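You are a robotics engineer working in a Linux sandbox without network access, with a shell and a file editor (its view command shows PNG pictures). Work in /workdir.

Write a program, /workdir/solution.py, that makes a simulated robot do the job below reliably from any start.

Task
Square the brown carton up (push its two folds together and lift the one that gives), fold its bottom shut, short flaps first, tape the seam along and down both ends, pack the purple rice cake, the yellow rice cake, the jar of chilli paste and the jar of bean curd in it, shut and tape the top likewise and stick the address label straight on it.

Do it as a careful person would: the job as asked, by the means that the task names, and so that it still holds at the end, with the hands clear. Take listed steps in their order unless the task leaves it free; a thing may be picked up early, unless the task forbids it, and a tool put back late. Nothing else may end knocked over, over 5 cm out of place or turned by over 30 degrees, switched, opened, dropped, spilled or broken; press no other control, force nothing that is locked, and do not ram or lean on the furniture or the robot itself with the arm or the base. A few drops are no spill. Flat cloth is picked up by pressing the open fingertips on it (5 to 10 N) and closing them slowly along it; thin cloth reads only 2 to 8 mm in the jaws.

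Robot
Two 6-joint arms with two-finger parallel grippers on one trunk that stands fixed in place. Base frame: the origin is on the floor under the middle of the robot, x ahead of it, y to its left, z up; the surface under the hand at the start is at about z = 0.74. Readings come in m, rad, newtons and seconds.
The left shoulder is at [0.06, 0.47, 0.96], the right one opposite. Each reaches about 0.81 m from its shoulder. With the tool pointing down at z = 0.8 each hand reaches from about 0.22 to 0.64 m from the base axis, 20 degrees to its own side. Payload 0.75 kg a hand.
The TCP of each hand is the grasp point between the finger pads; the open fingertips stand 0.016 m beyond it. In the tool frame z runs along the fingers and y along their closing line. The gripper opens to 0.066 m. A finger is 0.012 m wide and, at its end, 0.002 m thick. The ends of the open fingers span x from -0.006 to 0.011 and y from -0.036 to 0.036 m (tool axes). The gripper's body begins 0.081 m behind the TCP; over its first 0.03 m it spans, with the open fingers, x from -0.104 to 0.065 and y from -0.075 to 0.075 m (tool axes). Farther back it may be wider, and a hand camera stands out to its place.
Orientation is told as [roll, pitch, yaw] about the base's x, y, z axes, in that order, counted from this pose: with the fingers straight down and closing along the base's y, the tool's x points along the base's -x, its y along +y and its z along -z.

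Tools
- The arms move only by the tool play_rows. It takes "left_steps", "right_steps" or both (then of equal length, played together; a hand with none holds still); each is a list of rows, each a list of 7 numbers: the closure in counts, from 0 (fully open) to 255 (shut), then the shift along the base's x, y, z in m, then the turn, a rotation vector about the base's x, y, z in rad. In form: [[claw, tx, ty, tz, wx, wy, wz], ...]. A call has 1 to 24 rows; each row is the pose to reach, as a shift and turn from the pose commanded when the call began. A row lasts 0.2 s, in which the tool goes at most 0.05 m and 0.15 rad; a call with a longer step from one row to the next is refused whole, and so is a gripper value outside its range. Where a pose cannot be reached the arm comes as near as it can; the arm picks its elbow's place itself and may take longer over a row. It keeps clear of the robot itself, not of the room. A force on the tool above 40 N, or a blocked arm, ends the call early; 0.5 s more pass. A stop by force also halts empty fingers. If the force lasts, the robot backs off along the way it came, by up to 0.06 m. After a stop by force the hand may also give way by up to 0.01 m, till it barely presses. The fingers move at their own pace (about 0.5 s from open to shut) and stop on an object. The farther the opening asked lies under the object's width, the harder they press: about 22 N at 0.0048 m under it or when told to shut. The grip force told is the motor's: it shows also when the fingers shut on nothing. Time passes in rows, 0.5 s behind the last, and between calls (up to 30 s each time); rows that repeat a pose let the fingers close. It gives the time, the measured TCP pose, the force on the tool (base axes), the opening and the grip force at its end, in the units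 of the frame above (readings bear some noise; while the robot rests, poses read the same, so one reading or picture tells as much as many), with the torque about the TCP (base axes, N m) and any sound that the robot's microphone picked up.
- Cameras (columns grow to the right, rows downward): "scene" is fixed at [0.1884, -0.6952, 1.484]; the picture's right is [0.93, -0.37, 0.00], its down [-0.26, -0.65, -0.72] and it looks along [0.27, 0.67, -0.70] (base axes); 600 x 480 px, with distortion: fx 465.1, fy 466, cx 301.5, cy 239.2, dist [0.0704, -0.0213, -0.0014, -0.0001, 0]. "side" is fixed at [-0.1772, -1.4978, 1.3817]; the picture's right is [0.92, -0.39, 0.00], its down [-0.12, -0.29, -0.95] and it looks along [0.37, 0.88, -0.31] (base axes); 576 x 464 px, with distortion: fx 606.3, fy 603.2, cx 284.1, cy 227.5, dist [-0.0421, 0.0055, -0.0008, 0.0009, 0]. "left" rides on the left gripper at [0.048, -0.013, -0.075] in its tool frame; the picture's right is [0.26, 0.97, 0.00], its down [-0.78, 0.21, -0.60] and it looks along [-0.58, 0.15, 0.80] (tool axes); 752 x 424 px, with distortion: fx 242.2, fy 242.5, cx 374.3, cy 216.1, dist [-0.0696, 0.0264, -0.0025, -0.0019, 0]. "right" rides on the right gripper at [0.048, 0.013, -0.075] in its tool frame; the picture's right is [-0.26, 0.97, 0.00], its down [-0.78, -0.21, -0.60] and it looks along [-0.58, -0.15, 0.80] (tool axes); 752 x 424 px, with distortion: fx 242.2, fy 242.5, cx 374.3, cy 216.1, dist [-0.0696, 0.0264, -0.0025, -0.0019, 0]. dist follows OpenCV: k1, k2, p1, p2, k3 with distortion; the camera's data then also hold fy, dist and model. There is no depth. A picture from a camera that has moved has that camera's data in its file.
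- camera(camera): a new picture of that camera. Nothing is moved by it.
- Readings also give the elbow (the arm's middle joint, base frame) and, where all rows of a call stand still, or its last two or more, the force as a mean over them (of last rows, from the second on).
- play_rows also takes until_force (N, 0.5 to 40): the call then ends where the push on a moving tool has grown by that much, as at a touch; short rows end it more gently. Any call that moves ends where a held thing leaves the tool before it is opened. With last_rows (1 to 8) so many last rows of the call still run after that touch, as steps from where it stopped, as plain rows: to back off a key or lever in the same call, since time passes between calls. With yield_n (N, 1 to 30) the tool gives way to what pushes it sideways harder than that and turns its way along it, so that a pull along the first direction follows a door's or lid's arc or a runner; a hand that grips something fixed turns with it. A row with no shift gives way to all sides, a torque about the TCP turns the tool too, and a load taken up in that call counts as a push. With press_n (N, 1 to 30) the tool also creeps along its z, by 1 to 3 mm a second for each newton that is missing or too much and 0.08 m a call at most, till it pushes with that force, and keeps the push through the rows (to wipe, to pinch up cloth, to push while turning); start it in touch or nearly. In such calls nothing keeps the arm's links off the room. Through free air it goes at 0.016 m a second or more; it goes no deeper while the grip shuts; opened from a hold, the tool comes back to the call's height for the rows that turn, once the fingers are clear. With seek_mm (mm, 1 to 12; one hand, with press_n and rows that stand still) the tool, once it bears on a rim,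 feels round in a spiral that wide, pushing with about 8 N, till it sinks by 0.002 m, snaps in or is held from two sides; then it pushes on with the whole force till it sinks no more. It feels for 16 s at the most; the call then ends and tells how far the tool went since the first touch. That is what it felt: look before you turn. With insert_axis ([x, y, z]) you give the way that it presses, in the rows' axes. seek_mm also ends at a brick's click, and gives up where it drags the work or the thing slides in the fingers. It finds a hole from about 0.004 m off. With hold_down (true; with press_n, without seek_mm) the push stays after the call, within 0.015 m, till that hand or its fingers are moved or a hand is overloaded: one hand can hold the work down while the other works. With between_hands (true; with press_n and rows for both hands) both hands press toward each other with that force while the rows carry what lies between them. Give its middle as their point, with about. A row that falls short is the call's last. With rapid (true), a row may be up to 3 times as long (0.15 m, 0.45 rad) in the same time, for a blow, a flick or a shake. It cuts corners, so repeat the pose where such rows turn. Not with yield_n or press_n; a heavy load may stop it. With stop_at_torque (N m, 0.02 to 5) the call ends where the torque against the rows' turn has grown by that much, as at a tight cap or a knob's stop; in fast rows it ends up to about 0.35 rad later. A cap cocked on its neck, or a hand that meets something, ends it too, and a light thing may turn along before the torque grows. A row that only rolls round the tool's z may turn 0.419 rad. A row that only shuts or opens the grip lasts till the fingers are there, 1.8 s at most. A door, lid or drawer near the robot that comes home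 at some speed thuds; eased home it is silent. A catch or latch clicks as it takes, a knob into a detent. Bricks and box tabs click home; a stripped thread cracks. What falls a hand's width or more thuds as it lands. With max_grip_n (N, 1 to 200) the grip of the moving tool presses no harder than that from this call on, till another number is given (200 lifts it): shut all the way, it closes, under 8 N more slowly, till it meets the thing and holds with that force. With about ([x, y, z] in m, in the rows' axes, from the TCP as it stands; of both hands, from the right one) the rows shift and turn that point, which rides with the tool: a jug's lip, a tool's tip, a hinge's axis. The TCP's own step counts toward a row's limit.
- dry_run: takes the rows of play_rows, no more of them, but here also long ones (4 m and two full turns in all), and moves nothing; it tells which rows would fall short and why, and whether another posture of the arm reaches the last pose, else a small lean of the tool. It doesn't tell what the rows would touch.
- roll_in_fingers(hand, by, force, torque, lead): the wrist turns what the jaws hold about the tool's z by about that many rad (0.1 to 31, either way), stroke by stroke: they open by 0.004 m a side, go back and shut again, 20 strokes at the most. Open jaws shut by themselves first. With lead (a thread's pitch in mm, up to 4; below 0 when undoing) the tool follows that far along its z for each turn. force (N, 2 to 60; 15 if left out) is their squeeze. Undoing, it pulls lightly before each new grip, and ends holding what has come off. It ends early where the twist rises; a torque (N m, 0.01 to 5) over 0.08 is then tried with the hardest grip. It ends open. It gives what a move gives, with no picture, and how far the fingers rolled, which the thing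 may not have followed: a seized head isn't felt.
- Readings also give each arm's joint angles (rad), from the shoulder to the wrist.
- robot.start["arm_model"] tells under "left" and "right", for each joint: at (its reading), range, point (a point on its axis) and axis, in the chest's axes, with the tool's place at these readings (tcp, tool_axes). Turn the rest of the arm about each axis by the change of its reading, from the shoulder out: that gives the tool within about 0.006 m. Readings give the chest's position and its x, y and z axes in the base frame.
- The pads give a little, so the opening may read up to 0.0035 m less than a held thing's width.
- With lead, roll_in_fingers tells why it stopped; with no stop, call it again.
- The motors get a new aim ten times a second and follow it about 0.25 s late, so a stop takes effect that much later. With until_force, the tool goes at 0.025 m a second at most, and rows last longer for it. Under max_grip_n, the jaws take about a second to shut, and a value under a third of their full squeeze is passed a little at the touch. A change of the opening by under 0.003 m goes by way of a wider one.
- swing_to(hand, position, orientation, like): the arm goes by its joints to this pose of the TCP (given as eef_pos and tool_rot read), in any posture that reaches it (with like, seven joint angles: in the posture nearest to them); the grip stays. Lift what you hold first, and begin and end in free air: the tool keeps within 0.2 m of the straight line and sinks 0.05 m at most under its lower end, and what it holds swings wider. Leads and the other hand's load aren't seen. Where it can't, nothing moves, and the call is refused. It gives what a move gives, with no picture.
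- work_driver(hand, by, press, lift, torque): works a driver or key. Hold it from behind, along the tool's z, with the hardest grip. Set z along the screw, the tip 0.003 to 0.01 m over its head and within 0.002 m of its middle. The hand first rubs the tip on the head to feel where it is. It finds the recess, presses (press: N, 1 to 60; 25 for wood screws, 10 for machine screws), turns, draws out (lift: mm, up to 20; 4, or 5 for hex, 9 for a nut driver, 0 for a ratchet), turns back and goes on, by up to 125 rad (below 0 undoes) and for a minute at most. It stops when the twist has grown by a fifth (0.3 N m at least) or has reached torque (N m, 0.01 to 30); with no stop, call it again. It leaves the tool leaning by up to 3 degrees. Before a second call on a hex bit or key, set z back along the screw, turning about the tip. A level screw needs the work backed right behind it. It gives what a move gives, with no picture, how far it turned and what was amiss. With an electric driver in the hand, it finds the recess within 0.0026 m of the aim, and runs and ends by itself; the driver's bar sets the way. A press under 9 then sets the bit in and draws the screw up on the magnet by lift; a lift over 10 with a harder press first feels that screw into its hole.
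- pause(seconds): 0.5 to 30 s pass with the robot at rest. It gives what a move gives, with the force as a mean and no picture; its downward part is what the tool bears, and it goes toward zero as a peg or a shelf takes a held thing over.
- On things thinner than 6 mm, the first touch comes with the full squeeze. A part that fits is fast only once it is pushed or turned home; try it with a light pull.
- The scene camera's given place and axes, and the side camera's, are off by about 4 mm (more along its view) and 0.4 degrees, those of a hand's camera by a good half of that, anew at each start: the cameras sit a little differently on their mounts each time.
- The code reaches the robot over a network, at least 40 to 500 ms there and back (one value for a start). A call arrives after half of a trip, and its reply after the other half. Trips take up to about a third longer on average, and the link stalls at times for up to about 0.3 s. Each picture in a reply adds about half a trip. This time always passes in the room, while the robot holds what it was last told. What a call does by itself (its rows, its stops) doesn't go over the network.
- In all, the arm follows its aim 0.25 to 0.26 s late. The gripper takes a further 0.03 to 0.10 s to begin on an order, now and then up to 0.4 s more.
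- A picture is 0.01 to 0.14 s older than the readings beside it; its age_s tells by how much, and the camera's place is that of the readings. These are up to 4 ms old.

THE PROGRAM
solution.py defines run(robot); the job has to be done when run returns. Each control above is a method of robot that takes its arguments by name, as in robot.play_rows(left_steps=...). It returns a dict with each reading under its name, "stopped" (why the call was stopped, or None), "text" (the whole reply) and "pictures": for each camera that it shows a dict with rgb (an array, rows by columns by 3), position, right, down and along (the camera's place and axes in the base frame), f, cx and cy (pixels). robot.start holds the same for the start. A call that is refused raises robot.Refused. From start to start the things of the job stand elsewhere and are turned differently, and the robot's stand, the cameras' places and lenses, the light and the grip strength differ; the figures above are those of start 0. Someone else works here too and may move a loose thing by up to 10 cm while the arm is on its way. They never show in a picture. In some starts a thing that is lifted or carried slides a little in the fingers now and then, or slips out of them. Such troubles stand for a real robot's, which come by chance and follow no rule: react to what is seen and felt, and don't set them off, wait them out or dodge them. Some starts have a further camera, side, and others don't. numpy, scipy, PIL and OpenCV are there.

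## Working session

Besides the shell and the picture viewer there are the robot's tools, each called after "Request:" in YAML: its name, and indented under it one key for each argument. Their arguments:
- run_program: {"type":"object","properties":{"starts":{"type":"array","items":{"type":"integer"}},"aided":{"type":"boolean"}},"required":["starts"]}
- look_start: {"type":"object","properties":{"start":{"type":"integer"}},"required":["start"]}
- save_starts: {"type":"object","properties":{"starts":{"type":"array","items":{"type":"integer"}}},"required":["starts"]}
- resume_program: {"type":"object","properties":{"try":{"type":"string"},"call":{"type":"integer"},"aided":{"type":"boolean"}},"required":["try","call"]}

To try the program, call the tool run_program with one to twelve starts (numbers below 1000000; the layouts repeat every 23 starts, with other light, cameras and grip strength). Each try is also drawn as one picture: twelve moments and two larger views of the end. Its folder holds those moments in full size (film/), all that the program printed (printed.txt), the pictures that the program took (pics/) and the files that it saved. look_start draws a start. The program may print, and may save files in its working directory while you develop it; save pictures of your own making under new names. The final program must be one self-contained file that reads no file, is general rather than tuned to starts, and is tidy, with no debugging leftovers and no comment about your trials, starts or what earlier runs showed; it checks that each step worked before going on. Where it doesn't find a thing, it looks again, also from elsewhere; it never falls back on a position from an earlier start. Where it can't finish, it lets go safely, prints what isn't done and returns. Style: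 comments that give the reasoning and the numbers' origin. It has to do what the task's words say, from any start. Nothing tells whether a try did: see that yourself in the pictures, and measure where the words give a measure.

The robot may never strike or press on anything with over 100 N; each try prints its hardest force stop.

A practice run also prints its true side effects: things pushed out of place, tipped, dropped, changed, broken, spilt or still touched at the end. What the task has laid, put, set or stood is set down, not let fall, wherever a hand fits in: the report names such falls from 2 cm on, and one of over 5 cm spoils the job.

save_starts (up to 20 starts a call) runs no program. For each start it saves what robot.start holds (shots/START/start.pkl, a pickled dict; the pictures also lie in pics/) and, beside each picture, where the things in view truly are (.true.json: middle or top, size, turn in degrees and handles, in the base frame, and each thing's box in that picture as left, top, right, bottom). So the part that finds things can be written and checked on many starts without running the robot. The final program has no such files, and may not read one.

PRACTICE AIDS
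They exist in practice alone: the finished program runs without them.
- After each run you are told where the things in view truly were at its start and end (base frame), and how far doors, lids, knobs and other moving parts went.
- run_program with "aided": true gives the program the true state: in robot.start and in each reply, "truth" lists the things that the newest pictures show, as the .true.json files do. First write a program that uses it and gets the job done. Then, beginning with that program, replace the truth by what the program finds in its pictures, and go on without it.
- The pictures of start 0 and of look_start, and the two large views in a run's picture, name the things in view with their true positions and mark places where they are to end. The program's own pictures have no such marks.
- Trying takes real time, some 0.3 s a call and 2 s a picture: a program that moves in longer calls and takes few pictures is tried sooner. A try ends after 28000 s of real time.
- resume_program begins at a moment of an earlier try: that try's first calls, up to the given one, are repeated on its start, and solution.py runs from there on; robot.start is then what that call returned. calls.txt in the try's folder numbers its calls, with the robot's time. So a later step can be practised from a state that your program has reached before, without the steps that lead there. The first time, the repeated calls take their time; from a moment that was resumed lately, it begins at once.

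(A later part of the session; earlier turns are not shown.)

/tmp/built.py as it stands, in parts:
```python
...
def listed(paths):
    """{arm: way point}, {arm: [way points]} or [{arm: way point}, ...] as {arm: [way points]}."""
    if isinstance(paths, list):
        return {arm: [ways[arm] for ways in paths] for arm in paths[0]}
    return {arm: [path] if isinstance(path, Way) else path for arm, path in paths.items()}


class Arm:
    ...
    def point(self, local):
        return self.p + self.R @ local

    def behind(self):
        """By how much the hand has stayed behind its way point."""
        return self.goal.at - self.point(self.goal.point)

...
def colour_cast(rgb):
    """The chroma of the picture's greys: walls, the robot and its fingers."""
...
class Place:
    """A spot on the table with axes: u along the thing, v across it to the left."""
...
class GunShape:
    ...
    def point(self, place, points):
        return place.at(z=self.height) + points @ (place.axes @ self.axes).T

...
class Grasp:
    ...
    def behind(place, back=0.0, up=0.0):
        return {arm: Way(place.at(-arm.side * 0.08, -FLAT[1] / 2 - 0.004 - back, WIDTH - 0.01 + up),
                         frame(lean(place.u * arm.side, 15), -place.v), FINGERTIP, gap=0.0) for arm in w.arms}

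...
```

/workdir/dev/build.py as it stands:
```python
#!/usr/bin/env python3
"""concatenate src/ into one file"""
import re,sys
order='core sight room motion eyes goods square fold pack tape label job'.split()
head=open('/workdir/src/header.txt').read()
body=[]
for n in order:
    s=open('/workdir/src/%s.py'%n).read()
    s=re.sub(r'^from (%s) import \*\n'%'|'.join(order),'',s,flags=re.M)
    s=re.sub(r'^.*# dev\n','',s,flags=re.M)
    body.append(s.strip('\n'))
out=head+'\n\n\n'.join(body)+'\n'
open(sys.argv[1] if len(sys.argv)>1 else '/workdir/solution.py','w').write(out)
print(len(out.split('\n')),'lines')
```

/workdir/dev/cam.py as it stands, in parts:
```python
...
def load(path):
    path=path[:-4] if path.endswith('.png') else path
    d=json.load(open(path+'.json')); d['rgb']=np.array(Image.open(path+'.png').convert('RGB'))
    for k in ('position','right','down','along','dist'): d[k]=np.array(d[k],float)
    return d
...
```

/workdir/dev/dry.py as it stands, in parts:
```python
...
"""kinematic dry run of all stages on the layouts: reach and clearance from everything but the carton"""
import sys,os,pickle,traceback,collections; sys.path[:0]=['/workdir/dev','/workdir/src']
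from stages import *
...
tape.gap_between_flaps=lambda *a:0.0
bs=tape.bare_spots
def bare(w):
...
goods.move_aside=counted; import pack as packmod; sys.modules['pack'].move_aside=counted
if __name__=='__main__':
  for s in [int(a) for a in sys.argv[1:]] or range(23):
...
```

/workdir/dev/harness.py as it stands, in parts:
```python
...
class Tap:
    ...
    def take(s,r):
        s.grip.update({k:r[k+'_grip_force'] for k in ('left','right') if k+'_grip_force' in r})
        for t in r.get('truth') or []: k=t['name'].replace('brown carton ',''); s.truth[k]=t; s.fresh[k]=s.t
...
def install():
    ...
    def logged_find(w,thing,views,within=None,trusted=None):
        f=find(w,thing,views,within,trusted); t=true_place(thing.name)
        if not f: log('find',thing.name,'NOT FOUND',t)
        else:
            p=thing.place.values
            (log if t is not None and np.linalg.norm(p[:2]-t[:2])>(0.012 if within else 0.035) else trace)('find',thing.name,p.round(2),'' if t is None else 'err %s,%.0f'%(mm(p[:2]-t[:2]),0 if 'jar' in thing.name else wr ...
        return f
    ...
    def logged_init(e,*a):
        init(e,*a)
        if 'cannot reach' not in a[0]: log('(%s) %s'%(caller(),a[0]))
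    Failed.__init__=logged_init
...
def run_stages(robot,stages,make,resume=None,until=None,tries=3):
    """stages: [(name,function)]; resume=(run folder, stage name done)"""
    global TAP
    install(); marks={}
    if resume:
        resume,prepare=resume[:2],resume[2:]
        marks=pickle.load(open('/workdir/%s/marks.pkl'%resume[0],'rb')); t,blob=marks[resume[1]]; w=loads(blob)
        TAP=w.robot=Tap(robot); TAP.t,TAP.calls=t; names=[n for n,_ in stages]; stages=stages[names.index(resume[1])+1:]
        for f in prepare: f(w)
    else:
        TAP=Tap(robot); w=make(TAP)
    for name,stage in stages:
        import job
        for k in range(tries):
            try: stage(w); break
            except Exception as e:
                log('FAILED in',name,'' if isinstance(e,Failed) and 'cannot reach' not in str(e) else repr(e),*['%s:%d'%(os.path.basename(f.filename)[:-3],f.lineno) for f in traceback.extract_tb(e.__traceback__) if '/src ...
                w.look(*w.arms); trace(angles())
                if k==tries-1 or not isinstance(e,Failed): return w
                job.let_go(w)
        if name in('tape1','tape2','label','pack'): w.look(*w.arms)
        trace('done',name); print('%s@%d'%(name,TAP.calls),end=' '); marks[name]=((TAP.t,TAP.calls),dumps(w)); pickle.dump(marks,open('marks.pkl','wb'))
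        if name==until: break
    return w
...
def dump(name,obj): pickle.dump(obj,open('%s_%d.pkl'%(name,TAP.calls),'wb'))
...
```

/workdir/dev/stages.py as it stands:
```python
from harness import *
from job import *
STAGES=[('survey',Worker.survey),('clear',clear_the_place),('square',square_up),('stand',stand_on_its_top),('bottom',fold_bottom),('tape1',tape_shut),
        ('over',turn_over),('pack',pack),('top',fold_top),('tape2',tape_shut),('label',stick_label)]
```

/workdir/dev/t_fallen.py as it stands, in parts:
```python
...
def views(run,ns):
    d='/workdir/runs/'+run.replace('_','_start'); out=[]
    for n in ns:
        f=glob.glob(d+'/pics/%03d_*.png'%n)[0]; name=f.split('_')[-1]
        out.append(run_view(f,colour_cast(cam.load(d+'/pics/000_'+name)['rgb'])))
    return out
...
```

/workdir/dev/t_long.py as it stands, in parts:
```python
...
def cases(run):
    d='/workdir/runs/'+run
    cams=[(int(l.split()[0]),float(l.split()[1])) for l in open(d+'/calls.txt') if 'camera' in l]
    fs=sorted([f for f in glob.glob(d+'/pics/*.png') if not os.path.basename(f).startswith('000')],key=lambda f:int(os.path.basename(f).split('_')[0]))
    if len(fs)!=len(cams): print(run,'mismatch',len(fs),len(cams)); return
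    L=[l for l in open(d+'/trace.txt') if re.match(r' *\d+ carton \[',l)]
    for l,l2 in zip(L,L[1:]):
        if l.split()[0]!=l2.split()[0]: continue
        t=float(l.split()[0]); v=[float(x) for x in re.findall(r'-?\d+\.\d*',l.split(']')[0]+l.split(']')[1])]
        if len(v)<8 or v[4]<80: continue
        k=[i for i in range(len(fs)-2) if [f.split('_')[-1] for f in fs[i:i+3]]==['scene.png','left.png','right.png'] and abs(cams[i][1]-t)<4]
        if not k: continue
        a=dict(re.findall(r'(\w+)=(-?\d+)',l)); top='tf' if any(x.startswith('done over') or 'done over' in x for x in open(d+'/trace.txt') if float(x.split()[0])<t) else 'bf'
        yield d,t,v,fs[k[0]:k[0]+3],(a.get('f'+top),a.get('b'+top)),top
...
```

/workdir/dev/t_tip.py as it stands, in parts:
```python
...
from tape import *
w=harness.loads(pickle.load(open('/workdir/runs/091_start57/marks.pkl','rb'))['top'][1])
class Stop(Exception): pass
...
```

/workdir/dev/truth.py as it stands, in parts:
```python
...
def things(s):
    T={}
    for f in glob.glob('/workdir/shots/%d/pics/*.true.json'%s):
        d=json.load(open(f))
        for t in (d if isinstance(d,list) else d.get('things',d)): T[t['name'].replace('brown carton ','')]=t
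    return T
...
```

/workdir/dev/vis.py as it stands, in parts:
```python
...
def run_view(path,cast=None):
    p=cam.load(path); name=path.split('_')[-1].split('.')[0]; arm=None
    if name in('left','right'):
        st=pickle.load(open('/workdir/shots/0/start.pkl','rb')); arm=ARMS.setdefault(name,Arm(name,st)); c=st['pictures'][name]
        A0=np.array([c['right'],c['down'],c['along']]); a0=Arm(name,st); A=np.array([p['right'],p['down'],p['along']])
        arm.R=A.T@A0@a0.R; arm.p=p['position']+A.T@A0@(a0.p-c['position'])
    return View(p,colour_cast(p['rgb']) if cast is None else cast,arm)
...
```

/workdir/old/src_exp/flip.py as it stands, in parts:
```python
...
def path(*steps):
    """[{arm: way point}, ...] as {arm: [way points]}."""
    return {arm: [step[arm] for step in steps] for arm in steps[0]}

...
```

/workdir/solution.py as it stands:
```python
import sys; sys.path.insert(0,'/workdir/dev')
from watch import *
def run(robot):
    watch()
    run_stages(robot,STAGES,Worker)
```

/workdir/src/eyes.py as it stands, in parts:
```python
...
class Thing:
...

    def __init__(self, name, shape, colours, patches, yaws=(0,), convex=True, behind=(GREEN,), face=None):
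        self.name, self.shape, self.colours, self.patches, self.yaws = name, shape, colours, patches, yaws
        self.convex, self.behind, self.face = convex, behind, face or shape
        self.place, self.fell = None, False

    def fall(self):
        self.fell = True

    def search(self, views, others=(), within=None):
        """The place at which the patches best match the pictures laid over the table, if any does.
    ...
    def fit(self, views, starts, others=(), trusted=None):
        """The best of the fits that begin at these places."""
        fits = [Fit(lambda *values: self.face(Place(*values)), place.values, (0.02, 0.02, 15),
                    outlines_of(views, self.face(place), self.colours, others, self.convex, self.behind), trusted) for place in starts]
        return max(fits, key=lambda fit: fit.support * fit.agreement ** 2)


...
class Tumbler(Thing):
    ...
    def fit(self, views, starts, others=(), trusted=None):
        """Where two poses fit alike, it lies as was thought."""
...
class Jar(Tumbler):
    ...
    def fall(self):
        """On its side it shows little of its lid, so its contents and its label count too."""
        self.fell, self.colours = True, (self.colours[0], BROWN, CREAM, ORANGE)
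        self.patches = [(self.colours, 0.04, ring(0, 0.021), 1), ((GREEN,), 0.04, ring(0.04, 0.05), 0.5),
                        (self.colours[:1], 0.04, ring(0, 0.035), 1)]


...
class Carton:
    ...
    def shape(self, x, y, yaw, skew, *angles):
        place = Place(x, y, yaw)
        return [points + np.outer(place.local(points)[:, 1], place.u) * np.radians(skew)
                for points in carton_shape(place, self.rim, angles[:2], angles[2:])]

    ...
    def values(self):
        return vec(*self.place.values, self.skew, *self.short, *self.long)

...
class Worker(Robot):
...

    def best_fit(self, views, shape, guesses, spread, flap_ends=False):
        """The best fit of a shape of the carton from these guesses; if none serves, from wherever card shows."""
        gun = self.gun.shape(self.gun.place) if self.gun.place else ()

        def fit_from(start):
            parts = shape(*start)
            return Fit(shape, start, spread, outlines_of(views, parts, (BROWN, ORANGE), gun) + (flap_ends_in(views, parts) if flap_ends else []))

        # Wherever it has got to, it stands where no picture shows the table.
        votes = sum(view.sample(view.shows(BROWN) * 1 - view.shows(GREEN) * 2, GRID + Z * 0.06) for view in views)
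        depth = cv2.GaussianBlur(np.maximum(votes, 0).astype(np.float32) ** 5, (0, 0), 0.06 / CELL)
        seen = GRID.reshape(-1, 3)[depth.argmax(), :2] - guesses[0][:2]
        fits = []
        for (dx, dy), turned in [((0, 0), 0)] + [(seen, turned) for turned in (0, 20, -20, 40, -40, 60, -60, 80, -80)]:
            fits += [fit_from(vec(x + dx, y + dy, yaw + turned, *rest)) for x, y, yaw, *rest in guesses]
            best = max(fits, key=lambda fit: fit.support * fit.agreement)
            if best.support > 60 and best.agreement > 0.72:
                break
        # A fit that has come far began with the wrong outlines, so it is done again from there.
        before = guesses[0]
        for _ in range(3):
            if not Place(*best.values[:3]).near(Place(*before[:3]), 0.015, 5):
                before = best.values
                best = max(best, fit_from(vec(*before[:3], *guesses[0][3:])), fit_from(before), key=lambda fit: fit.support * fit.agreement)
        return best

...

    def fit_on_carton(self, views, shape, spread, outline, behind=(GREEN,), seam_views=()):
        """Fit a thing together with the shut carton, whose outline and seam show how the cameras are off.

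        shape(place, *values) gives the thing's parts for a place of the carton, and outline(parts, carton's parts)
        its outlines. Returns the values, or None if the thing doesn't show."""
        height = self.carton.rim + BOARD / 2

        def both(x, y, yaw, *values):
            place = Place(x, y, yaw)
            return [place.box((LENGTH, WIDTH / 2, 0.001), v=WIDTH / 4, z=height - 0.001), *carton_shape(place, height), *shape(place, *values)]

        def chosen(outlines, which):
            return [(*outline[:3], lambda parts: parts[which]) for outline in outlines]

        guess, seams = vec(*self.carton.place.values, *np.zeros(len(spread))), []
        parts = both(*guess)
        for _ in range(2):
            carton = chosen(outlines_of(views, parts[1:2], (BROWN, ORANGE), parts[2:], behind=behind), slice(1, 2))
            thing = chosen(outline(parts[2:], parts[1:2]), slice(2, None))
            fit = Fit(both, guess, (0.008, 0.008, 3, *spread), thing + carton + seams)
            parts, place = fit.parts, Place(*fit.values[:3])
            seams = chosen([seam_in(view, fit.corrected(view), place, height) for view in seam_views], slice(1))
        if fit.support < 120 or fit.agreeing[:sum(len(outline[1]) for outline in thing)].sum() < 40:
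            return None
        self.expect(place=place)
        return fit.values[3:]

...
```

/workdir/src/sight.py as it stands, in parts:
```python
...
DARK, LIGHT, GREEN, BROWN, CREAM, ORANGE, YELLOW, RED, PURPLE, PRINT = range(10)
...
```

```bash
cd /workdir; cat > dev/tracer.txt <<'E'


# ---- development trace
import traceback, pickle, sys
class _Tap:
    grip = {}
    def __init__(s, robot):
        s._r = robot; s.start = robot.start; s.t = 0; s.calls = 0; s.Refused = robot.Refused
    def __getattr__(s, name):
        def call(**k):
            r = getattr(s._r, name)(**k); s.t = r.get('time', s.t); s.calls += 1
            s.grip.update({k: r[k + '_grip_force'] for k in ('left', 'right') if k + '_grip_force' in r})
            if r.get('stopped'): _trace('!', _caller(), r['stopped'][:200])
            return r
        return call
def _mm(e): return ','.join('%d' % round(x * 1e3) for x in e)
def _trace(*a):
    with open('trace.txt', 'a') as f: print('%4.0f' % _T.t, *a, file=f)
def _caller():
    f = [f for f in traceback.extract_stack() if f.filename == _caller.__code__.co_filename and f.name[0] not in '<_' and f.name not in ('move', 'go', 'grip', 'travel', 'bear', 'call')][-1]
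    return '%s:%d' % (f.name, f.lineno)
def _wrap(owner, name, after):
    old = owner[name] if isinstance(owner, dict) else getattr(owner, name)
    def _new(*a, **k):
        r = None
        try:
            r = old(*a, **k); return r
        finally:
            try: after(r, *a)
            except Exception as e: _trace('trace error', repr(e))
    owner.__setitem__(name, _new) if isinstance(owner, dict) else setattr(owner, name, _new)
_wrap(Robot, 'move', lambda r, w, paths: _trace('#%d %s' % (_T.calls, _caller()), ' | '.join('%s p%s e%s F%s w%.1f' % (a.name[0], _mm(a.point(a.goal.point)), _mm(-a.behind()), _mm(a.force / 1e3), a.width * 1e3) + (' g%.0f' % _T.grip[a.name] if a.held else '') for a in listed(paths))))
_wrap(Worker, 'find', lambda f, w, thing, *a: _trace('#%d find' % _T.calls, thing.name, *((thing.place.values.round(3), '%d/%.2f' % (f.support, f.agreement), getattr(thing.shape, '__name__', None) or getattr(thing.shape, 'roll', '')) if f else ('NOT FOUND',))))
_wrap(Worker, 'best_fit', lambda f, *a: _trace('#%d carton' % _T.calls, _caller(), f.values[:2].round(3), f.values[2:].round(), '%d/%.2f' % (f.support, f.agreement)))
_wrap(Worker, 'fit_on_carton', lambda r, *a: _trace('#%d on carton' % _T.calls, _caller(), None if r is None else r.round(3)))
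_wrap(globals(), 'bare_spots', lambda r, w: _trace('bare', r and [_mm(x) for x in r]))
_wrap(Failed, '__init__', lambda r, e, *a: 'cannot reach' in a[0] or _trace('(%s) %s' % (_caller(), a[0])))
def _mark(r, w, name, step):
    _trace('done' if r else 'GIVEN UP', name, '@%d' % _T.calls)
    import io
    class P(pickle.Pickler):
        def persistent_id(s, o):
            if (isinstance(o, type) or type(o).__name__ == 'function') and globals().get(o.__name__) is o: return o.__name__
    d = dict(w.__dict__); d.pop('robot'); d['things'] = {k: t.place for k, t in w.things.items()}
    for k in ('flat', 'gun', 'feeder', 'goods', 'leaflet'): d.pop(k)
    b = io.BytesIO(); P(b).dump(d); _marks[name] = ((_T.t, _T.calls), b.getvalue()); pickle.dump(_marks, open('marks_built.pkl', 'wb'))
_marks = {}
_wrap(globals(), 'attempt', _mark)
_run = run
def run(robot):
    global _T
    np.set_printoptions(precision=3, suppress=True, linewidth=200)
    _T = _Tap(robot); _run(_T)
E
python3 dev/build.py && cat dev/tracer.txt >> solution.py; mkdir -p old/src_097 && cp src/* old/src_097/ 2>/dev/null; cp solution.py old/solution_097.py
cat > /tmp/t76.py <<'E'
import sys,glob,os; sys.path[:0]=['/workdir/dev','/workdir/src']
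from vis import *
from eyes import *
def views(run,ns):
    d='/workdir/runs/'+run.replace('_','_start'); out=[]
    for n in ns:
        f=glob.glob(d+'/pics/%03d_*.png'%n)[0]; name=f.split('_')[-1]
        out.append(run_view(f,colour_cast(cam.load(d+'/pics/000_'+name)['rgb'])))
    return out
print(sorted(os.path.basename(f) for f in glob.glob('/workdir/runs/096_start76/pics/4[67]*.png')))
for ns in [(466,),(474,),(477,),(468,469)]:
    try: V=views('096_76',ns)
    except Exception as e: print(ns,e); continue
    g=Jar('jar',YELLOW); g.place=Place(0.30,0.34,0); g.fall(); p=g.search(V,within=0.1)
    f=g.fit(V,[p or g.place]); print(ns,p and p.values,f.values.round(3),g.shape.__name__,f.support,round(f.agreement,2))
E
python3 /tmp/t76.py; grep -i "bean curd" runs/096_start76/trace.txt | tail -8 | cut -c1-150; sed -n 1,30p dev/dry.py; cat dev/dryall.sh
```

```text
2568 lines
['466_left.png', '474_left.png', '476_scene.png', '477_left.png', '479_left.png']
(466,) [0.314 0.324 0.   ] [0.309 0.35  0.612] jar_shape 175 1.0
(474,) [0.33  0.392 0.   ] [ 0.329  0.402 83.461] lying_jar_shape 133 0.82
(477,) [0.31  0.376 0.   ] [ 0.297  0.387 76.215] lying_jar_shape 148 1.0
(468, 469) list index out of range
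 908 find jar of bean curd [ 0.32  0.38 -0.91] err -6,-15,0 86/0.90
 912 find jar of bean curd NOT FOUND [ 0.328  0.393 83.   ]
 915 find jar of bean curd [0.32 0.38 0.93] err -6,-14,0 85/0.89
 919 find jar of bean curd NOT FOUND [ 0.328  0.393 83.   ]
 923 find jar of bean curd [0.32 0.38 2.83] err -6,-12,0 84/0.88
 927 find jar of bean curd NOT FOUND [ 0.328  0.393 83.   ]
 931 find jar of bean curd [ 0.32  0.38 -0.69] err -6,-13,0 85/0.89
 931 (pick:158) the jar of bean curd could not be gripped
#!/usr/bin/env python3
"""kinematic dry run of all stages on the layouts: reach and clearance from everything but the carton"""
import sys,os,pickle,traceback,collections; sys.path[:0]=['/workdir/dev','/workdir/src']
from stages import *
import harness, square, tape, vis, t_survey
from truth import things
def layout(s):
    f='/workdir/dev/layout_%d.pkl'%s
    if os.path.exists(f): return pickle.load(open(f,'rb'))
    V=vis.start_views(s); T=things(s); views=[V[k] for k in ('scene','left','right')]; P={}; others=[]
    for th in things_of_the_job():
        t=t_survey.true_place(T,th.name)
        if t is None:
            p=th.search(views,flat_shape(Place(*P['flat carton']))+others if th.name=='leaflet' else [])
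            t=None if p is None else th.fit(views,p).values if th.colours else p.values
        P[th.name]=t
        if t is not None: others+=th.shape(Place(*t))
    green=blobs(grow(np.any([v.sample(v.shows(GREEN),GRID,False) for v in views],axis=0),-2),1000)
    P['table']=ConvexHull(GRID[np.any(green,axis=0)][:,:2]).equations
    pickle.dump(P,open(f,'wb')); return P
class Fake:
    def __init__(s,n): s.start=pickle.load(open('/workdir/shots/%d/start.pkl'%n,'rb')); s.t=0
    def play_rows(s,**k): s.t+=0.8+0.2*len(k.get('left_steps') or k.get('right_steps')); return dict(stopped=None,text='')
    def pause(s,seconds): s.t+=seconds
JOLT=float(os.environ.get('JOLT',0)); RNG=np.random.default_rng()
class Dry(Worker):
    def read(w,r): pass
    def move(w,paths,**k):
        paths=listed(paths); fr=[f.name for f in traceback.extract_stack() if f.filename.startswith('/workdir/src') and 'motion' not in f.filename and f.name[0]!='<']
        for a,ways in paths.items():
#!/bin/bash
cd /workdir; (python3 dev/dry.py 0 1 2 3 4 5 6 7 8 9 10 > /tmp/d1.txt 2>&1 &  python3 dev/dry.py 11 12 13 14 15 16 17 18 19 20 21 22 > /tmp/d2.txt 2>&1; wait); cat /tmp/d1.txt /tmp/d2.txt | cut -c1-${1:-420}
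```

```bash
cd /workdir; timeout 100 python3 dev/dry.py 2 2>&1 | cut -c1-300; python3 -c "import solution; print(solution.run)"
```

```text
2 t=947 flat [  0.445  -0.205 -95.   ] 2 pack -0.075 route drag_by_flap r 15 | pick/l/feeder -12
<function run at 0x7f12bae754e0>
```

Request:
run_program:
  starts: [79,80,81,82,83,84,85,86,87,88,89,94]
  aided: false

```text
start 79: the program ran to its end; ended at 1169 s after 623 calls; force stops 0; side effects: none; picture: runs/097_start79/film.png
truly, at the start (base frame, m): brown carton middle [0.286, -0.052, 0.742], turned -91.0 degrees; purple rice cake middle [0.361, 0.18, 0.758], turned -172.0 degrees; brown carton inside top [0.236, -0.051, 0.828], turned -91.0 degrees; yellow rice cake middle [0.242, 0.286, 0.758], turned 37.0 degrees; jar of chilli paste middle [0.552, 0.039, 0.769], turned -95.0 degrees; jar of bean curd middle [0.466, 0.121, 0.769], turned -85.0 degrees; address label middle [0.511, 0.249, 0.815], turned -66.0 degrees; label feeder middle [0.534, 0.259, 0.777], turned -66.0 degrees; brown carton left top flap middle [0.382, -0.019, 0.749], turned to 0.0 degrees (shut 90.0, open 0.0); brown carton front top flap middle [0.385, -0.054, 0.742], turned to 0.0 degrees (shut 90.0, open 0.0); brown carton left wall middle [0.287, -0.017, 0.749], turned to 2.0 degrees (shut 90.0, open 0.0); brown carton left bottom flap middle [0.192, -0.015, 0.749], turned to 0.0 degrees (shut 90.0, open 0.0); brown carton front bottom flap middle [0.187, -0.05, 0.742], turned to 0.0 degrees (shut 90.0, open 0.0); brown carton back top flap middle [0.381, -0.224, 0.752], turned to 0.0 degrees (shut 90.0, open 0.0); brown carton back wall middle [0.282, -0.222, 0.752], turned to 178.0 degrees (shut 90.0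, open 0.0); brown carton right top flap middle [0.376, -0.259, 0.745], turned to -0.0 degrees (shut 90.0, open 0.0)
truly, at the end (base frame, m): brown carton middle [0.362, -0.103, 0.797], turned 152.0 degrees; purple rice cake middle [0.348, -0.051, 0.765], turned 59.0 degrees; brown carton inside top [0.402, -0.026, 0.748], turned 152.0 degrees; yellow rice cake middle [0.39, 0.017, 0.765], turned -117.0 degrees; jar of chilli paste middle [0.449, -0.1, 0.776], turned -107.0 degrees; jar of bean curd middle [0.494, -0.03, 0.776], turned -96.0 degrees; address label middle [0.422, 0.009, 0.855], turned -116.0 degrees; red tape gun middle [0.464, -0.484, 0.769], turned 21.0 degrees; label feeder middle [0.535, 0.259, 0.777], turned -66.0 degrees; brown carton front top flap middle [0.382, -0.064, 0.853], turned to 90.2 degrees (shut 90.0, open 0.0); brown carton left top flap middle [0.471, -0.062, 0.849], turned to 90.0 degrees (shut 90.0, open 0.0)
truly, parts that move: brown carton left top flap turns from 90 (shut) to 0 (open) degrees: 0 at the start, -0.8 to 101.5 on the way, 90 at the end; brown carton front top flap turns from 90 (shut) to 0 (open) degrees: 0 at the start, -52.8 to 90.3 on the way, 90.2 at the end; brown carton left wall turns from 90 (shut) to 0 (open) degrees: 2 at the start, 2 to 135 on the way, 89.5 at the end; brown carton left bottom flap turns from 90 (shut) to 0 (open) degrees: 0 at the start, -1.4 to 153 on the way, 89.7 at the end; brown carton front bottom flap turns from 90 (shut) to 0 (open) degrees: 0 at the start, -59.7 to 90.4 on the way, 90 at the end; brown carton back top flap turns from 90 (shut) to 0 (open) degrees: 0 at the start, -53.4 to 90.3 on the way, 90.3 at the end; brown carton back wall turns from 90 (shut)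 to 0 (open) degrees: 178 at the start, 45 to 178 on the way, 90.5 at the end; brown carton right top flap turns from 90 (shut) to 0 (open) degrees: -0 at the start, -0 to 139.2 on the way, 90 at the end
The carton is packed, taped and labelled.

start 80: the program ran to its end; ended at 1385 s after 718 calls; force stops 0; side effects: none; picture: runs/097_start80/film.png
truly, at the start (base frame, m): brown carton middle [0.354, -0.01, 0.742], turned -72.0 degrees; purple rice cake middle [0.327, 0.216, 0.758], turned 73.0 degrees; brown carton inside top [0.307, -0.025, 0.828], turned -72.0 degrees; yellow rice cake middle [0.289, 0.351, 0.758], turned 104.0 degrees; jar of chilli paste middle [0.463, 0.211, 0.769], turned 165.0 degrees; jar of bean curd middle [0.542, 0.175, 0.769], turned 178.0 degrees; address label middle [0.523, 0.341, 0.815], turned -84.0 degrees; brown carton left wall middle [0.344, 0.024, 0.749], turned to 2.0 degrees (shut 90.0, open 0.0); brown carton left top flap middle [0.434, 0.052, 0.749], turned to 0.0 degrees (shut 90.0, open 0.0); brown carton left bottom flap middle [0.253, -0.005, 0.749], turned to 0.0 degrees (shut 90.0, open 0.0); brown carton front top flap middle [0.449, 0.02, 0.742], turned to 0.0 degrees (shut 90.0, open 0.0); brown carton front bottom flap middle [0.26, -0.04, 0.742], turned to 0.0 degrees (shut 90.0, open 0.0); brown carton back wall middle [0.406, -0.172, 0.752], turned to 178.0 degrees (shut 90.0, open 0.0); brown carton back top flap middle [0.5, -0.142, 0.752], turned to 0.0 degrees (shut 90.0, open 0.0); brown carton back bottom flap middle [0.312, -0.202, 0.752], turned to 0.0 degrees (shut 90.0, open 0.0); brown carton right wall middle [0.417, -0.205, 0.745], turned to 2.0 degrees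 (shut 90.0, open 0.0)
truly, at the end (base frame, m): brown carton middle [0.357, -0.096, 0.797], turned 149.0 degrees; purple rice cake middle [0.347, -0.048, 0.765], turned 60.0 degrees; brown carton inside top [0.402, -0.021, 0.748], turned 149.0 degrees; yellow rice cake middle [0.383, 0.027, 0.765], turned 53.0 degrees; jar of chilli paste middle [0.446, -0.101, 0.776], turned 90.0 degrees; jar of bean curd middle [0.482, -0.024, 0.776], turned -168.0 degrees; address label middle [0.422, 0.013, 0.855], turned -119.0 degrees; red tape gun middle [0.498, -0.343, 0.769], turned 18.0 degrees; label feeder middle [0.549, 0.343, 0.777], turned -84.0 degrees; brown carton front top flap middle [0.379, -0.059, 0.853], turned to 90.2 degrees (shut 90.0, open 0.0); brown carton left top flap middle [0.468, -0.061, 0.849], turned to 90.0 degrees (shut 90.0, open 0.0); brown carton right top flap middle [0.334, 0.02, 0.849], turned to 90.0 degrees (shut 90.0, open 0.0)
truly, parts that move: brown carton left wall turns from 90 (shut) to 0 (open) degrees: 2 at the start, 2 to 135 on the way, 89.3 at the end; brown carton left top flap turns from 90 (shut) to 0 (open) degrees: 0 at the start, 0 to 97.7 on the way, 90 at the end; brown carton left bottom flap turns from 90 (shut) to 0 (open) degrees: 0 at the start, -6.4 to 155 on the way, 89.7 at the end; brown carton front top flap turns from 90 (shut) to 0 (open) degrees: 0 at the start, -56.8 to 90.3 on the way, 90.2 at the end; brown carton front bottom flap turns from 90 (shut) to 0 (open) degrees: 0 at the start, -57.6 to 90.4 on the way, 90 at the end; brown carton back wall turns from 90 (shut) to 0 (open) degrees: 178 at the start, 45 to 178 on the way, 90.6 at the end; brown carton back top flap turns from 90 (shut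) to 0 (open) degrees: 0 at the start, -49 to 90.3 on the way, 90.3 at the end; brown carton back bottom flap turns from 90 (shut) to 0 (open) degrees: 0 at the start, -35.5 to 90.3 on the way, 90 at the end
Trouble with taping the bottom: the tape leaves a part of the seam bare.
The carton is packed, taped and labelled.

start 81: the program ran to its end; ended at 1357 s after 788 calls; force stops 0; side effects: none; picture: runs/097_start81/film.png
truly, at the start (base frame, m): brown carton middle [0.268, -0.081, 0.742], turned -84.0 degrees; purple rice cake middle [0.284, 0.106, 0.758], turned -84.0 degrees; brown carton inside top [0.219, -0.086, 0.828], turned -84.0 degrees; yellow rice cake middle [0.315, 0.249, 0.758], turned 160.0 degrees; jar of chilli paste middle [0.469, 0.104, 0.769], turned -98.0 degrees; jar of bean curd middle [0.545, -0.028, 0.769], turned -179.0 degrees; address label middle [0.549, 0.219, 0.815], turned -93.0 degrees; brown carton front top flap middle [0.367, -0.071, 0.742], turned to 0.0 degrees (shut 90.0, open 0.0); brown carton left top flap middle [0.359, -0.037, 0.749], turned to 0.0 degrees (shut 90.0, open 0.0); brown carton left wall middle [0.265, -0.046, 0.749], turned to 2.0 degrees (shut 90.0, open 0.0); brown carton back top flap middle [0.383, -0.24, 0.752], turned to 0.0 degrees (shut 90.0, open 0.0); brown carton back wall middle [0.285, -0.25, 0.752], turned to 178.0 degrees (shut 90.0, open 0.0); brown carton right top flap middle [0.383, -0.276, 0.745], turned to -0.0 degrees (shut 90.0, open 0.0); brown carton right wall middle [0.289, -0.285, 0.745], turned to 2.0 degrees (shut 90.0, open 0.0); brown carton front bottom flap middle [0.17, -0.091, 0.742], turned to 0.0 degrees (shut 90.0, open 0.0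); brown carton left bottom flap middle [0.17, -0.056, 0.749], turned to 0.0 degrees (shut 90.0, open 0.0)
truly, at the end (base frame, m): brown carton middle [0.352, -0.099, 0.797], turned 152.0 degrees; purple rice cake middle [0.336, -0.046, 0.765], turned -120.0 degrees; brown carton inside top [0.393, -0.023, 0.748], turned 152.0 degrees; yellow rice cake middle [0.386, 0.023, 0.764], turned -111.0 degrees; jar of chilli paste middle [0.437, -0.093, 0.776], turned -137.0 degrees; jar of bean curd middle [0.483, -0.02, 0.776], turned -143.0 degrees; address label middle [0.414, 0.012, 0.855], turned -117.0 degrees; red tape gun middle [0.497, -0.492, 0.769], turned 18.0 degrees; brown carton front top flap middle [0.372, -0.061, 0.853], turned to 90.1 degrees (shut 90.0, open 0.0); brown carton left top flap middle [0.462, -0.06, 0.849], turned to 90.0 degrees (shut 90.0, open 0.0); brown carton right top flap middle [0.323, 0.015, 0.849], turned to 90.0 degrees (shut 90.0, open 0.0)
truly, parts that move: brown carton front top flap turns from 90 (shut) to 0 (open) degrees: 0 at the start, -53.9 to 90.3 on the way, 90.1 at the end; brown carton left top flap turns from 90 (shut) to 0 (open) degrees: 0 at the start, 0 to 115 on the way, 90 at the end; brown carton left wall turns from 90 (shut) to 0 (open) degrees: 2 at the start, 2 to 135 on the way, 89.5 at the end; brown carton back top flap turns from 90 (shut) to 0 (open) degrees: 0 at the start, -52.1 to 90.3 on the way, 90.3 at the end; brown carton back wall turns from 90 (shut) to 0 (open) degrees: 178 at the start, 45 to 178 on the way, 90.5 at the end; brown carton right top flap turns from 90 (shut) to 0 (open) degrees: -0 at the start, -0 to 139.2 on the way, 90 at the end; brown carton right wall turns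 from 90 (shut) to 0 (open) degrees: 2 at the start, 2 to 135 on the way, 89.5 at the end; brown carton front bottom flap turns from 90 (shut) to 0 (open) degrees: 0 at the start, -62.6 to 90.4 on the way, 90 at the end
Trouble with taping the bottom: the tape leaves a part of the seam bare.
The carton is packed, taped and labelled.

start 82: the program ran to its end; ended at 1607 s after 741 calls; force stops 0; side effects: none; picture: runs/097_start82/film.png
truly, at the start (base frame, m): brown carton middle [0.441, -0.014, 0.742], turned -83.0 degrees; purple rice cake middle [0.27, 0.199, 0.758], turned 12.0 degrees; brown carton inside top [0.392, -0.021, 0.828], turned -83.0 degrees; yellow rice cake middle [0.38, 0.374, 0.758], turned -60.0 degrees; jar of chilli paste middle [0.399, 0.171, 0.769], turned -7.0 degrees; jar of bean curd middle [0.602, 0.141, 0.769], turned -151.0 degrees; address label middle [0.541, 0.32, 0.815], turned -81.0 degrees; brown carton left bottom flap middle [0.342, 0.008, 0.749], turned to 0.0 degrees (shut 90.0, open 0.0); brown carton front bottom flap middle [0.343, -0.027, 0.742], turned to 0.0 degrees (shut 90.0, open 0.0); brown carton left wall middle [0.437, 0.02, 0.749], turned to 2.0 degrees (shut 90.0, open 0.0); brown carton back bottom flap middle [0.364, -0.195, 0.752], turned to 0.0 degrees (shut 90.0, open 0.0); brown carton left top flap middle [0.531, 0.032, 0.749], turned to 0.0 degrees (shut 90.0, open 0.0); brown carton front top flap middle [0.539, -0.002, 0.742], turned to 0.0 degrees (shut 90.0, open 0.0); brown carton back wall middle [0.463, -0.183, 0.752], turned to 178.0 degrees (shut 90.0, open 0.0); brown carton right bottom flap middle [0.373, -0.23, 0.745], turned to -0.0 degrees (shut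 90.0, open 0.0); brown carton right wall middle [0.467, -0.218, 0.745], turned to 2.0 degrees (shut 90.0, open 0.0)
truly, at the end (base frame, m): brown carton middle [0.346, -0.058, 0.797], turned 144.0 degrees; purple rice cake middle [0.342, -0.009, 0.765], turned -125.0 degrees; brown carton inside top [0.397, 0.012, 0.748], turned 144.0 degrees; yellow rice cake middle [0.402, 0.051, 0.764], turned -126.0 degrees; jar of chilli paste middle [0.437, -0.078, 0.776], turned 25.0 degrees; jar of bean curd middle [0.487, -0.008, 0.776], turned -169.0 degrees; address label middle [0.423, 0.044, 0.855], turned -124.0 degrees; red tape gun middle [0.465, -0.406, 0.769], turned 26.0 degrees; label feeder middle [0.567, 0.324, 0.777], turned -81.0 degrees; brown carton right top flap middle [0.333, 0.059, 0.849], turned to 89.9 degrees (shut 90.0, open 0.0); brown carton right wall middle [0.298, 0.084, 0.797], turned to 89.5 degrees (shut 90.0, open 0.0); brown carton back top flap middle [0.422, 0.048, 0.853], turned to 90.1 degrees (shut 90.0, open 0.0); brown carton front top flap middle [0.372, -0.023, 0.853], turned to 90.2 degrees (shut 90.0, open 0.0); brown carton back wall middle [0.447, 0.083, 0.797], turned to 90.5 degrees (shut 90.0, open 0.0)
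truly, parts that move: brown carton left bottom flap turns from 90 (shut) to 0 (open) degrees: 0 at the start, -0.5 to 157.4 on the way, 89.7 at the end; brown carton front bottom flap turns from 90 (shut) to 0 (open) degrees: 0 at the start, -60.6 to 90.5 on the way, 90 at the end; brown carton left wall turns from 90 (shut) to 0 (open) degrees: 2 at the start, 2 to 135 on the way, 89.5 at the end; brown carton back bottom flap turns from 90 (shut) to 0 (open) degrees: 0 at the start, -25.7 to 90.4 on the way, 90 at the end; brown carton left top flap turns from 90 (shut) to 0 (open) degrees: 0 at the start, 0 to 106.2 on the way, 89.9 at the end; brown carton front top flap turns from 90 (shut) to 0 (open) degrees: 0 at the start, -63.5 to 90.3 on the way, 90.2 at the end; brown carton back wall turns from 90 (shut) to 0 (open) degrees: 178 at the start, 45 to 178 on the way, 90.5 at the end; brown carton right bottom flap turns from 90 (shut) to 0 (open) degrees: -0 at the start, -4.3 to 148.5 on the way, 89.7 at the end
Trouble with packing: the jar of chilli paste is nowhere to be seen.
Trouble with sticking the label on: the label is not in the fingers.
The carton is packed, taped and labelled.

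start 83: the program ran to its end; ended at 1277 s after 648 calls; force stops 0; side effects: none; picture: runs/097_start83/film.png
truly, at the start (base frame, m): brown carton middle [0.369, -0.099, 0.742], turned -96.0 degrees; purple rice cake middle [0.296, 0.112, 0.758], turned 103.0 degrees; brown carton inside top [0.319, -0.094, 0.828], turned -96.0 degrees; yellow rice cake middle [0.406, 0.332, 0.758], turned 145.0 degrees; jar of chilli paste middle [0.331, 0.205, 0.769], turned -95.0 degrees; jar of bean curd middle [0.616, 0.048, 0.769], turned 50.0 degrees; address label middle [0.56, 0.173, 0.815], turned -64.0 degrees; brown carton left wall middle [0.372, -0.064, 0.749], turned to 2.0 degrees (shut 90.0, open 0.0); brown carton left bottom flap middle [0.278, -0.055, 0.749], turned to 0.0 degrees (shut 90.0, open 0.0); brown carton front bottom flap middle [0.27, -0.089, 0.742], turned to 0.0 degrees (shut 90.0, open 0.0); brown carton left top flap middle [0.467, -0.074, 0.749], turned to 0.0 degrees (shut 90.0, open 0.0); brown carton front top flap middle [0.467, -0.109, 0.742], turned to 0.0 degrees (shut 90.0, open 0.0); brown carton back wall middle [0.352, -0.268, 0.752], turned to 178.0 degrees (shut 90.0, open 0.0); brown carton back bottom flap middle [0.253, -0.258, 0.752], turned to 0.0 degrees (shut 90.0, open 0.0); brown carton back top flap middle [0.45, -0.278, 0.752], turned to 0.0 degrees (shut 90.0, open 0.0); brown carton right wall middle [0.348, -0.303, 0.745], turned to 2.0 degrees (shut 90.0, open 0.0)
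truly, at the end (base frame, m): brown carton middle [0.387, -0.07, 0.797], turned 140.0 degrees; purple rice cake middle [0.385, -0.006, 0.765], turned -137.0 degrees; brown carton inside top [0.443, -0.004, 0.748], turned 140.0 degrees; yellow rice cake middle [0.451, 0.045, 0.764], turned -130.0 degrees; jar of chilli paste middle [0.462, -0.075, 0.776], turned -89.0 degrees; jar of bean curd middle [0.54, -0.025, 0.776], turned 35.0 degrees; address label middle [0.56, 0.173, 0.815], turned -64.0 degrees; brown carton back top flap middle [0.47, 0.031, 0.853], turned to 90.1 degrees (shut 90.0, open 0.0); brown carton back wall middle [0.498, 0.064, 0.797], turned to 90.6 degrees (shut 90.0, open 0.0); brown carton right top flap middle [0.383, 0.048, 0.849], turned to 89.8 degrees (shut 90.0, open 0.0); brown carton front top flap middle [0.415, -0.037, 0.853], turned to 90.1 degrees (shut 90.0, open 0.0); brown carton left top flap middle [0.503, -0.054, 0.849], turned to 89.8 degrees (shut 90.0, open 0.0); brown carton right wall middle [0.35, 0.075, 0.797], turned to 89.4 degrees (shut 90.0, open 0.0); label feeder middle [0.584, 0.184, 0.777], turned -64.0 degrees; brown carton back bottom flap middle [0.47, 0.031, 0.742], turned to 90.0 degrees (shut 90.0, open 0.0); brown carton right bottom flap middle [0.383, 0.048, 0.745], turned to 89.7 degrees (shut 90.0, open 0.0)
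truly, parts that move: brown carton left wall turns from 90 (shut) to 0 (open) degrees: 2 at the start, 2 to 135 on the way, 89.4 at the end; brown carton left bottom flap turns from 90 (shut) to 0 (open) degrees: 0 at the start, -0.3 to 161.4 on the way, 89.7 at the end; brown carton front bottom flap turns from 90 (shut) to 0 (open) degrees: 0 at the start, -64.1 to 90.5 on the way, 90 at the end; brown carton left top flap turns from 90 (shut) to 0 (open) degrees: 0 at the start, 0 to 90 on the way, 89.8 at the end; brown carton front top flap turns from 90 (shut) to 0 (open) degrees: 0 at the start, -64.1 to 90.3 on the way, 90.1 at the end; brown carton back wall turns from 90 (shut) to 0 (open) degrees: 178 at the start, 45 to 178 on the way, 90.6 at the end; brown carton back bottom flap turns from 90 (shut) to 0 (open) degrees: 0 at the start, -24 to 90.4 on the way, 90 at the end; brown carton back top flap turns from 90 (shut) to 0 (open) degrees: 0 at the start, -24.3 to 90.3 on the way, 90.1 at the end
Trouble with sticking the label on: the left hand is held up on its way.
Trouble with sticking the label on: the label is not in the fingers.
Trouble with sticking the label on: the left hand is held up on its way.
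Trouble with sticking the label on: the left hand is held up on its way.
Trouble with sticking the label on: the left hand is held up on its way.
Trouble with sticking the label on: the left hand is held up on its way.
Not done: sticking the label on.

start 84: the program ran to its end; ended at 1256 s after 627 calls; force stops 0; side effects: none; picture: runs/097_start84/film.png
truly, at the start (base frame, m): brown carton middle [0.447, -0.077, 0.742], turned -100.0 degrees; purple rice cake middle [0.337, 0.172, 0.758], turned 10.0 degrees; brown carton inside top [0.399, -0.068, 0.828], turned -100.0 degrees; yellow rice cake middle [0.354, 0.309, 0.758], turned 106.0 degrees; jar of chilli paste middle [0.421, 0.217, 0.769], turned -80.0 degrees; jar of bean curd middle [0.603, 0.118, 0.769], turned 86.0 degrees; address label middle [0.562, 0.223, 0.815], turned -89.0 degrees; brown carton front bottom flap middle [0.35, -0.059, 0.742], turned to 0.0 degrees (shut 90.0, open 0.0); brown carton left bottom flap middle [0.36, -0.025, 0.749], turned to 0.0 degrees (shut 90.0, open 0.0); brown carton left wall middle [0.454, -0.042, 0.749], turned to 2.0 degrees (shut 90.0, open 0.0); brown carton back bottom flap middle [0.32, -0.226, 0.752], turned to 0.0 degrees (shut 90.0, open 0.0); brown carton back wall middle [0.417, -0.244, 0.752], turned to 178.0 degrees (shut 90.0, open 0.0); brown carton right bottom flap middle [0.317, -0.261, 0.745], turned to -0.0 degrees (shut 90.0, open 0.0); brown carton right wall middle [0.411, -0.279, 0.745], turned to 2.0 degrees (shut 90.0, open 0.0); brown carton left top flap middle [0.547, -0.059, 0.749], turned to 0.0 degrees (shut 90.0, open 0.0); brown carton front top flap middle [0.545, -0.094, 0.742], turned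 to 0.0 degrees (shut 90.0, open 0.0)
truly, at the end (base frame, m): brown carton middle [0.355, -0.089, 0.797], turned 148.0 degrees; purple rice cake middle [0.345, -0.034, 0.765], turned 57.0 degrees; brown carton inside top [0.401, -0.016, 0.748], turned 148.0 degrees; yellow rice cake middle [0.401, 0.026, 0.764], turned 63.0 degrees; jar of chilli paste middle [0.445, -0.101, 0.776], turned -80.0 degrees; jar of bean curd middle [0.489, -0.023, 0.776], turned 23.0 degrees; address label middle [0.43, 0.009, 0.855], turned -121.0 degrees; red tape gun middle [0.494, -0.443, 0.769], turned 10.0 degrees; brown carton front top flap middle [0.378, -0.053, 0.853], turned to 90.2 degrees (shut 90.0, open 0.0); brown carton right top flap middle [0.333, 0.027, 0.849], turned to 90.0 degrees (shut 90.0, open 0.0); brown carton left top flap middle [0.467, -0.057, 0.849], turned to 90.0 degrees (shut 90.0, open 0.0)
truly, parts that move: brown carton front bottom flap turns from 90 (shut) to 0 (open) degrees: 0 at the start, -61.3 to 90.4 on the way, 90 at the end; brown carton left bottom flap turns from 90 (shut) to 0 (open) degrees: 0 at the start, -1.3 to 155.3 on the way, 89.7 at the end; brown carton left wall turns from 90 (shut) to 0 (open) degrees: 2 at the start, 2 to 135 on the way, 89.3 at the end; brown carton back bottom flap turns from 90 (shut) to 0 (open) degrees: 0 at the start, -30.2 to 90.3 on the way, 90 at the end; brown carton back wall turns from 90 (shut) to 0 (open) degrees: 178 at the start, 45 to 178 on the way, 90.7 at the end; brown carton right bottom flap turns from 90 (shut) to 0 (open) degrees: -0 at the start, -1.1 to 152.3 on the way, 89.7 at the end; brown carton right wall turns from 90 (shut) to 0 (open) degrees: 2 at the start,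 2 to 135 on the way, 89.3 at the end; brown carton left top flap turns from 90 (shut) to 0 (open) degrees: 0 at the start, 0 to 100.1 on the way, 90 at the end
The carton is packed, taped and labelled.

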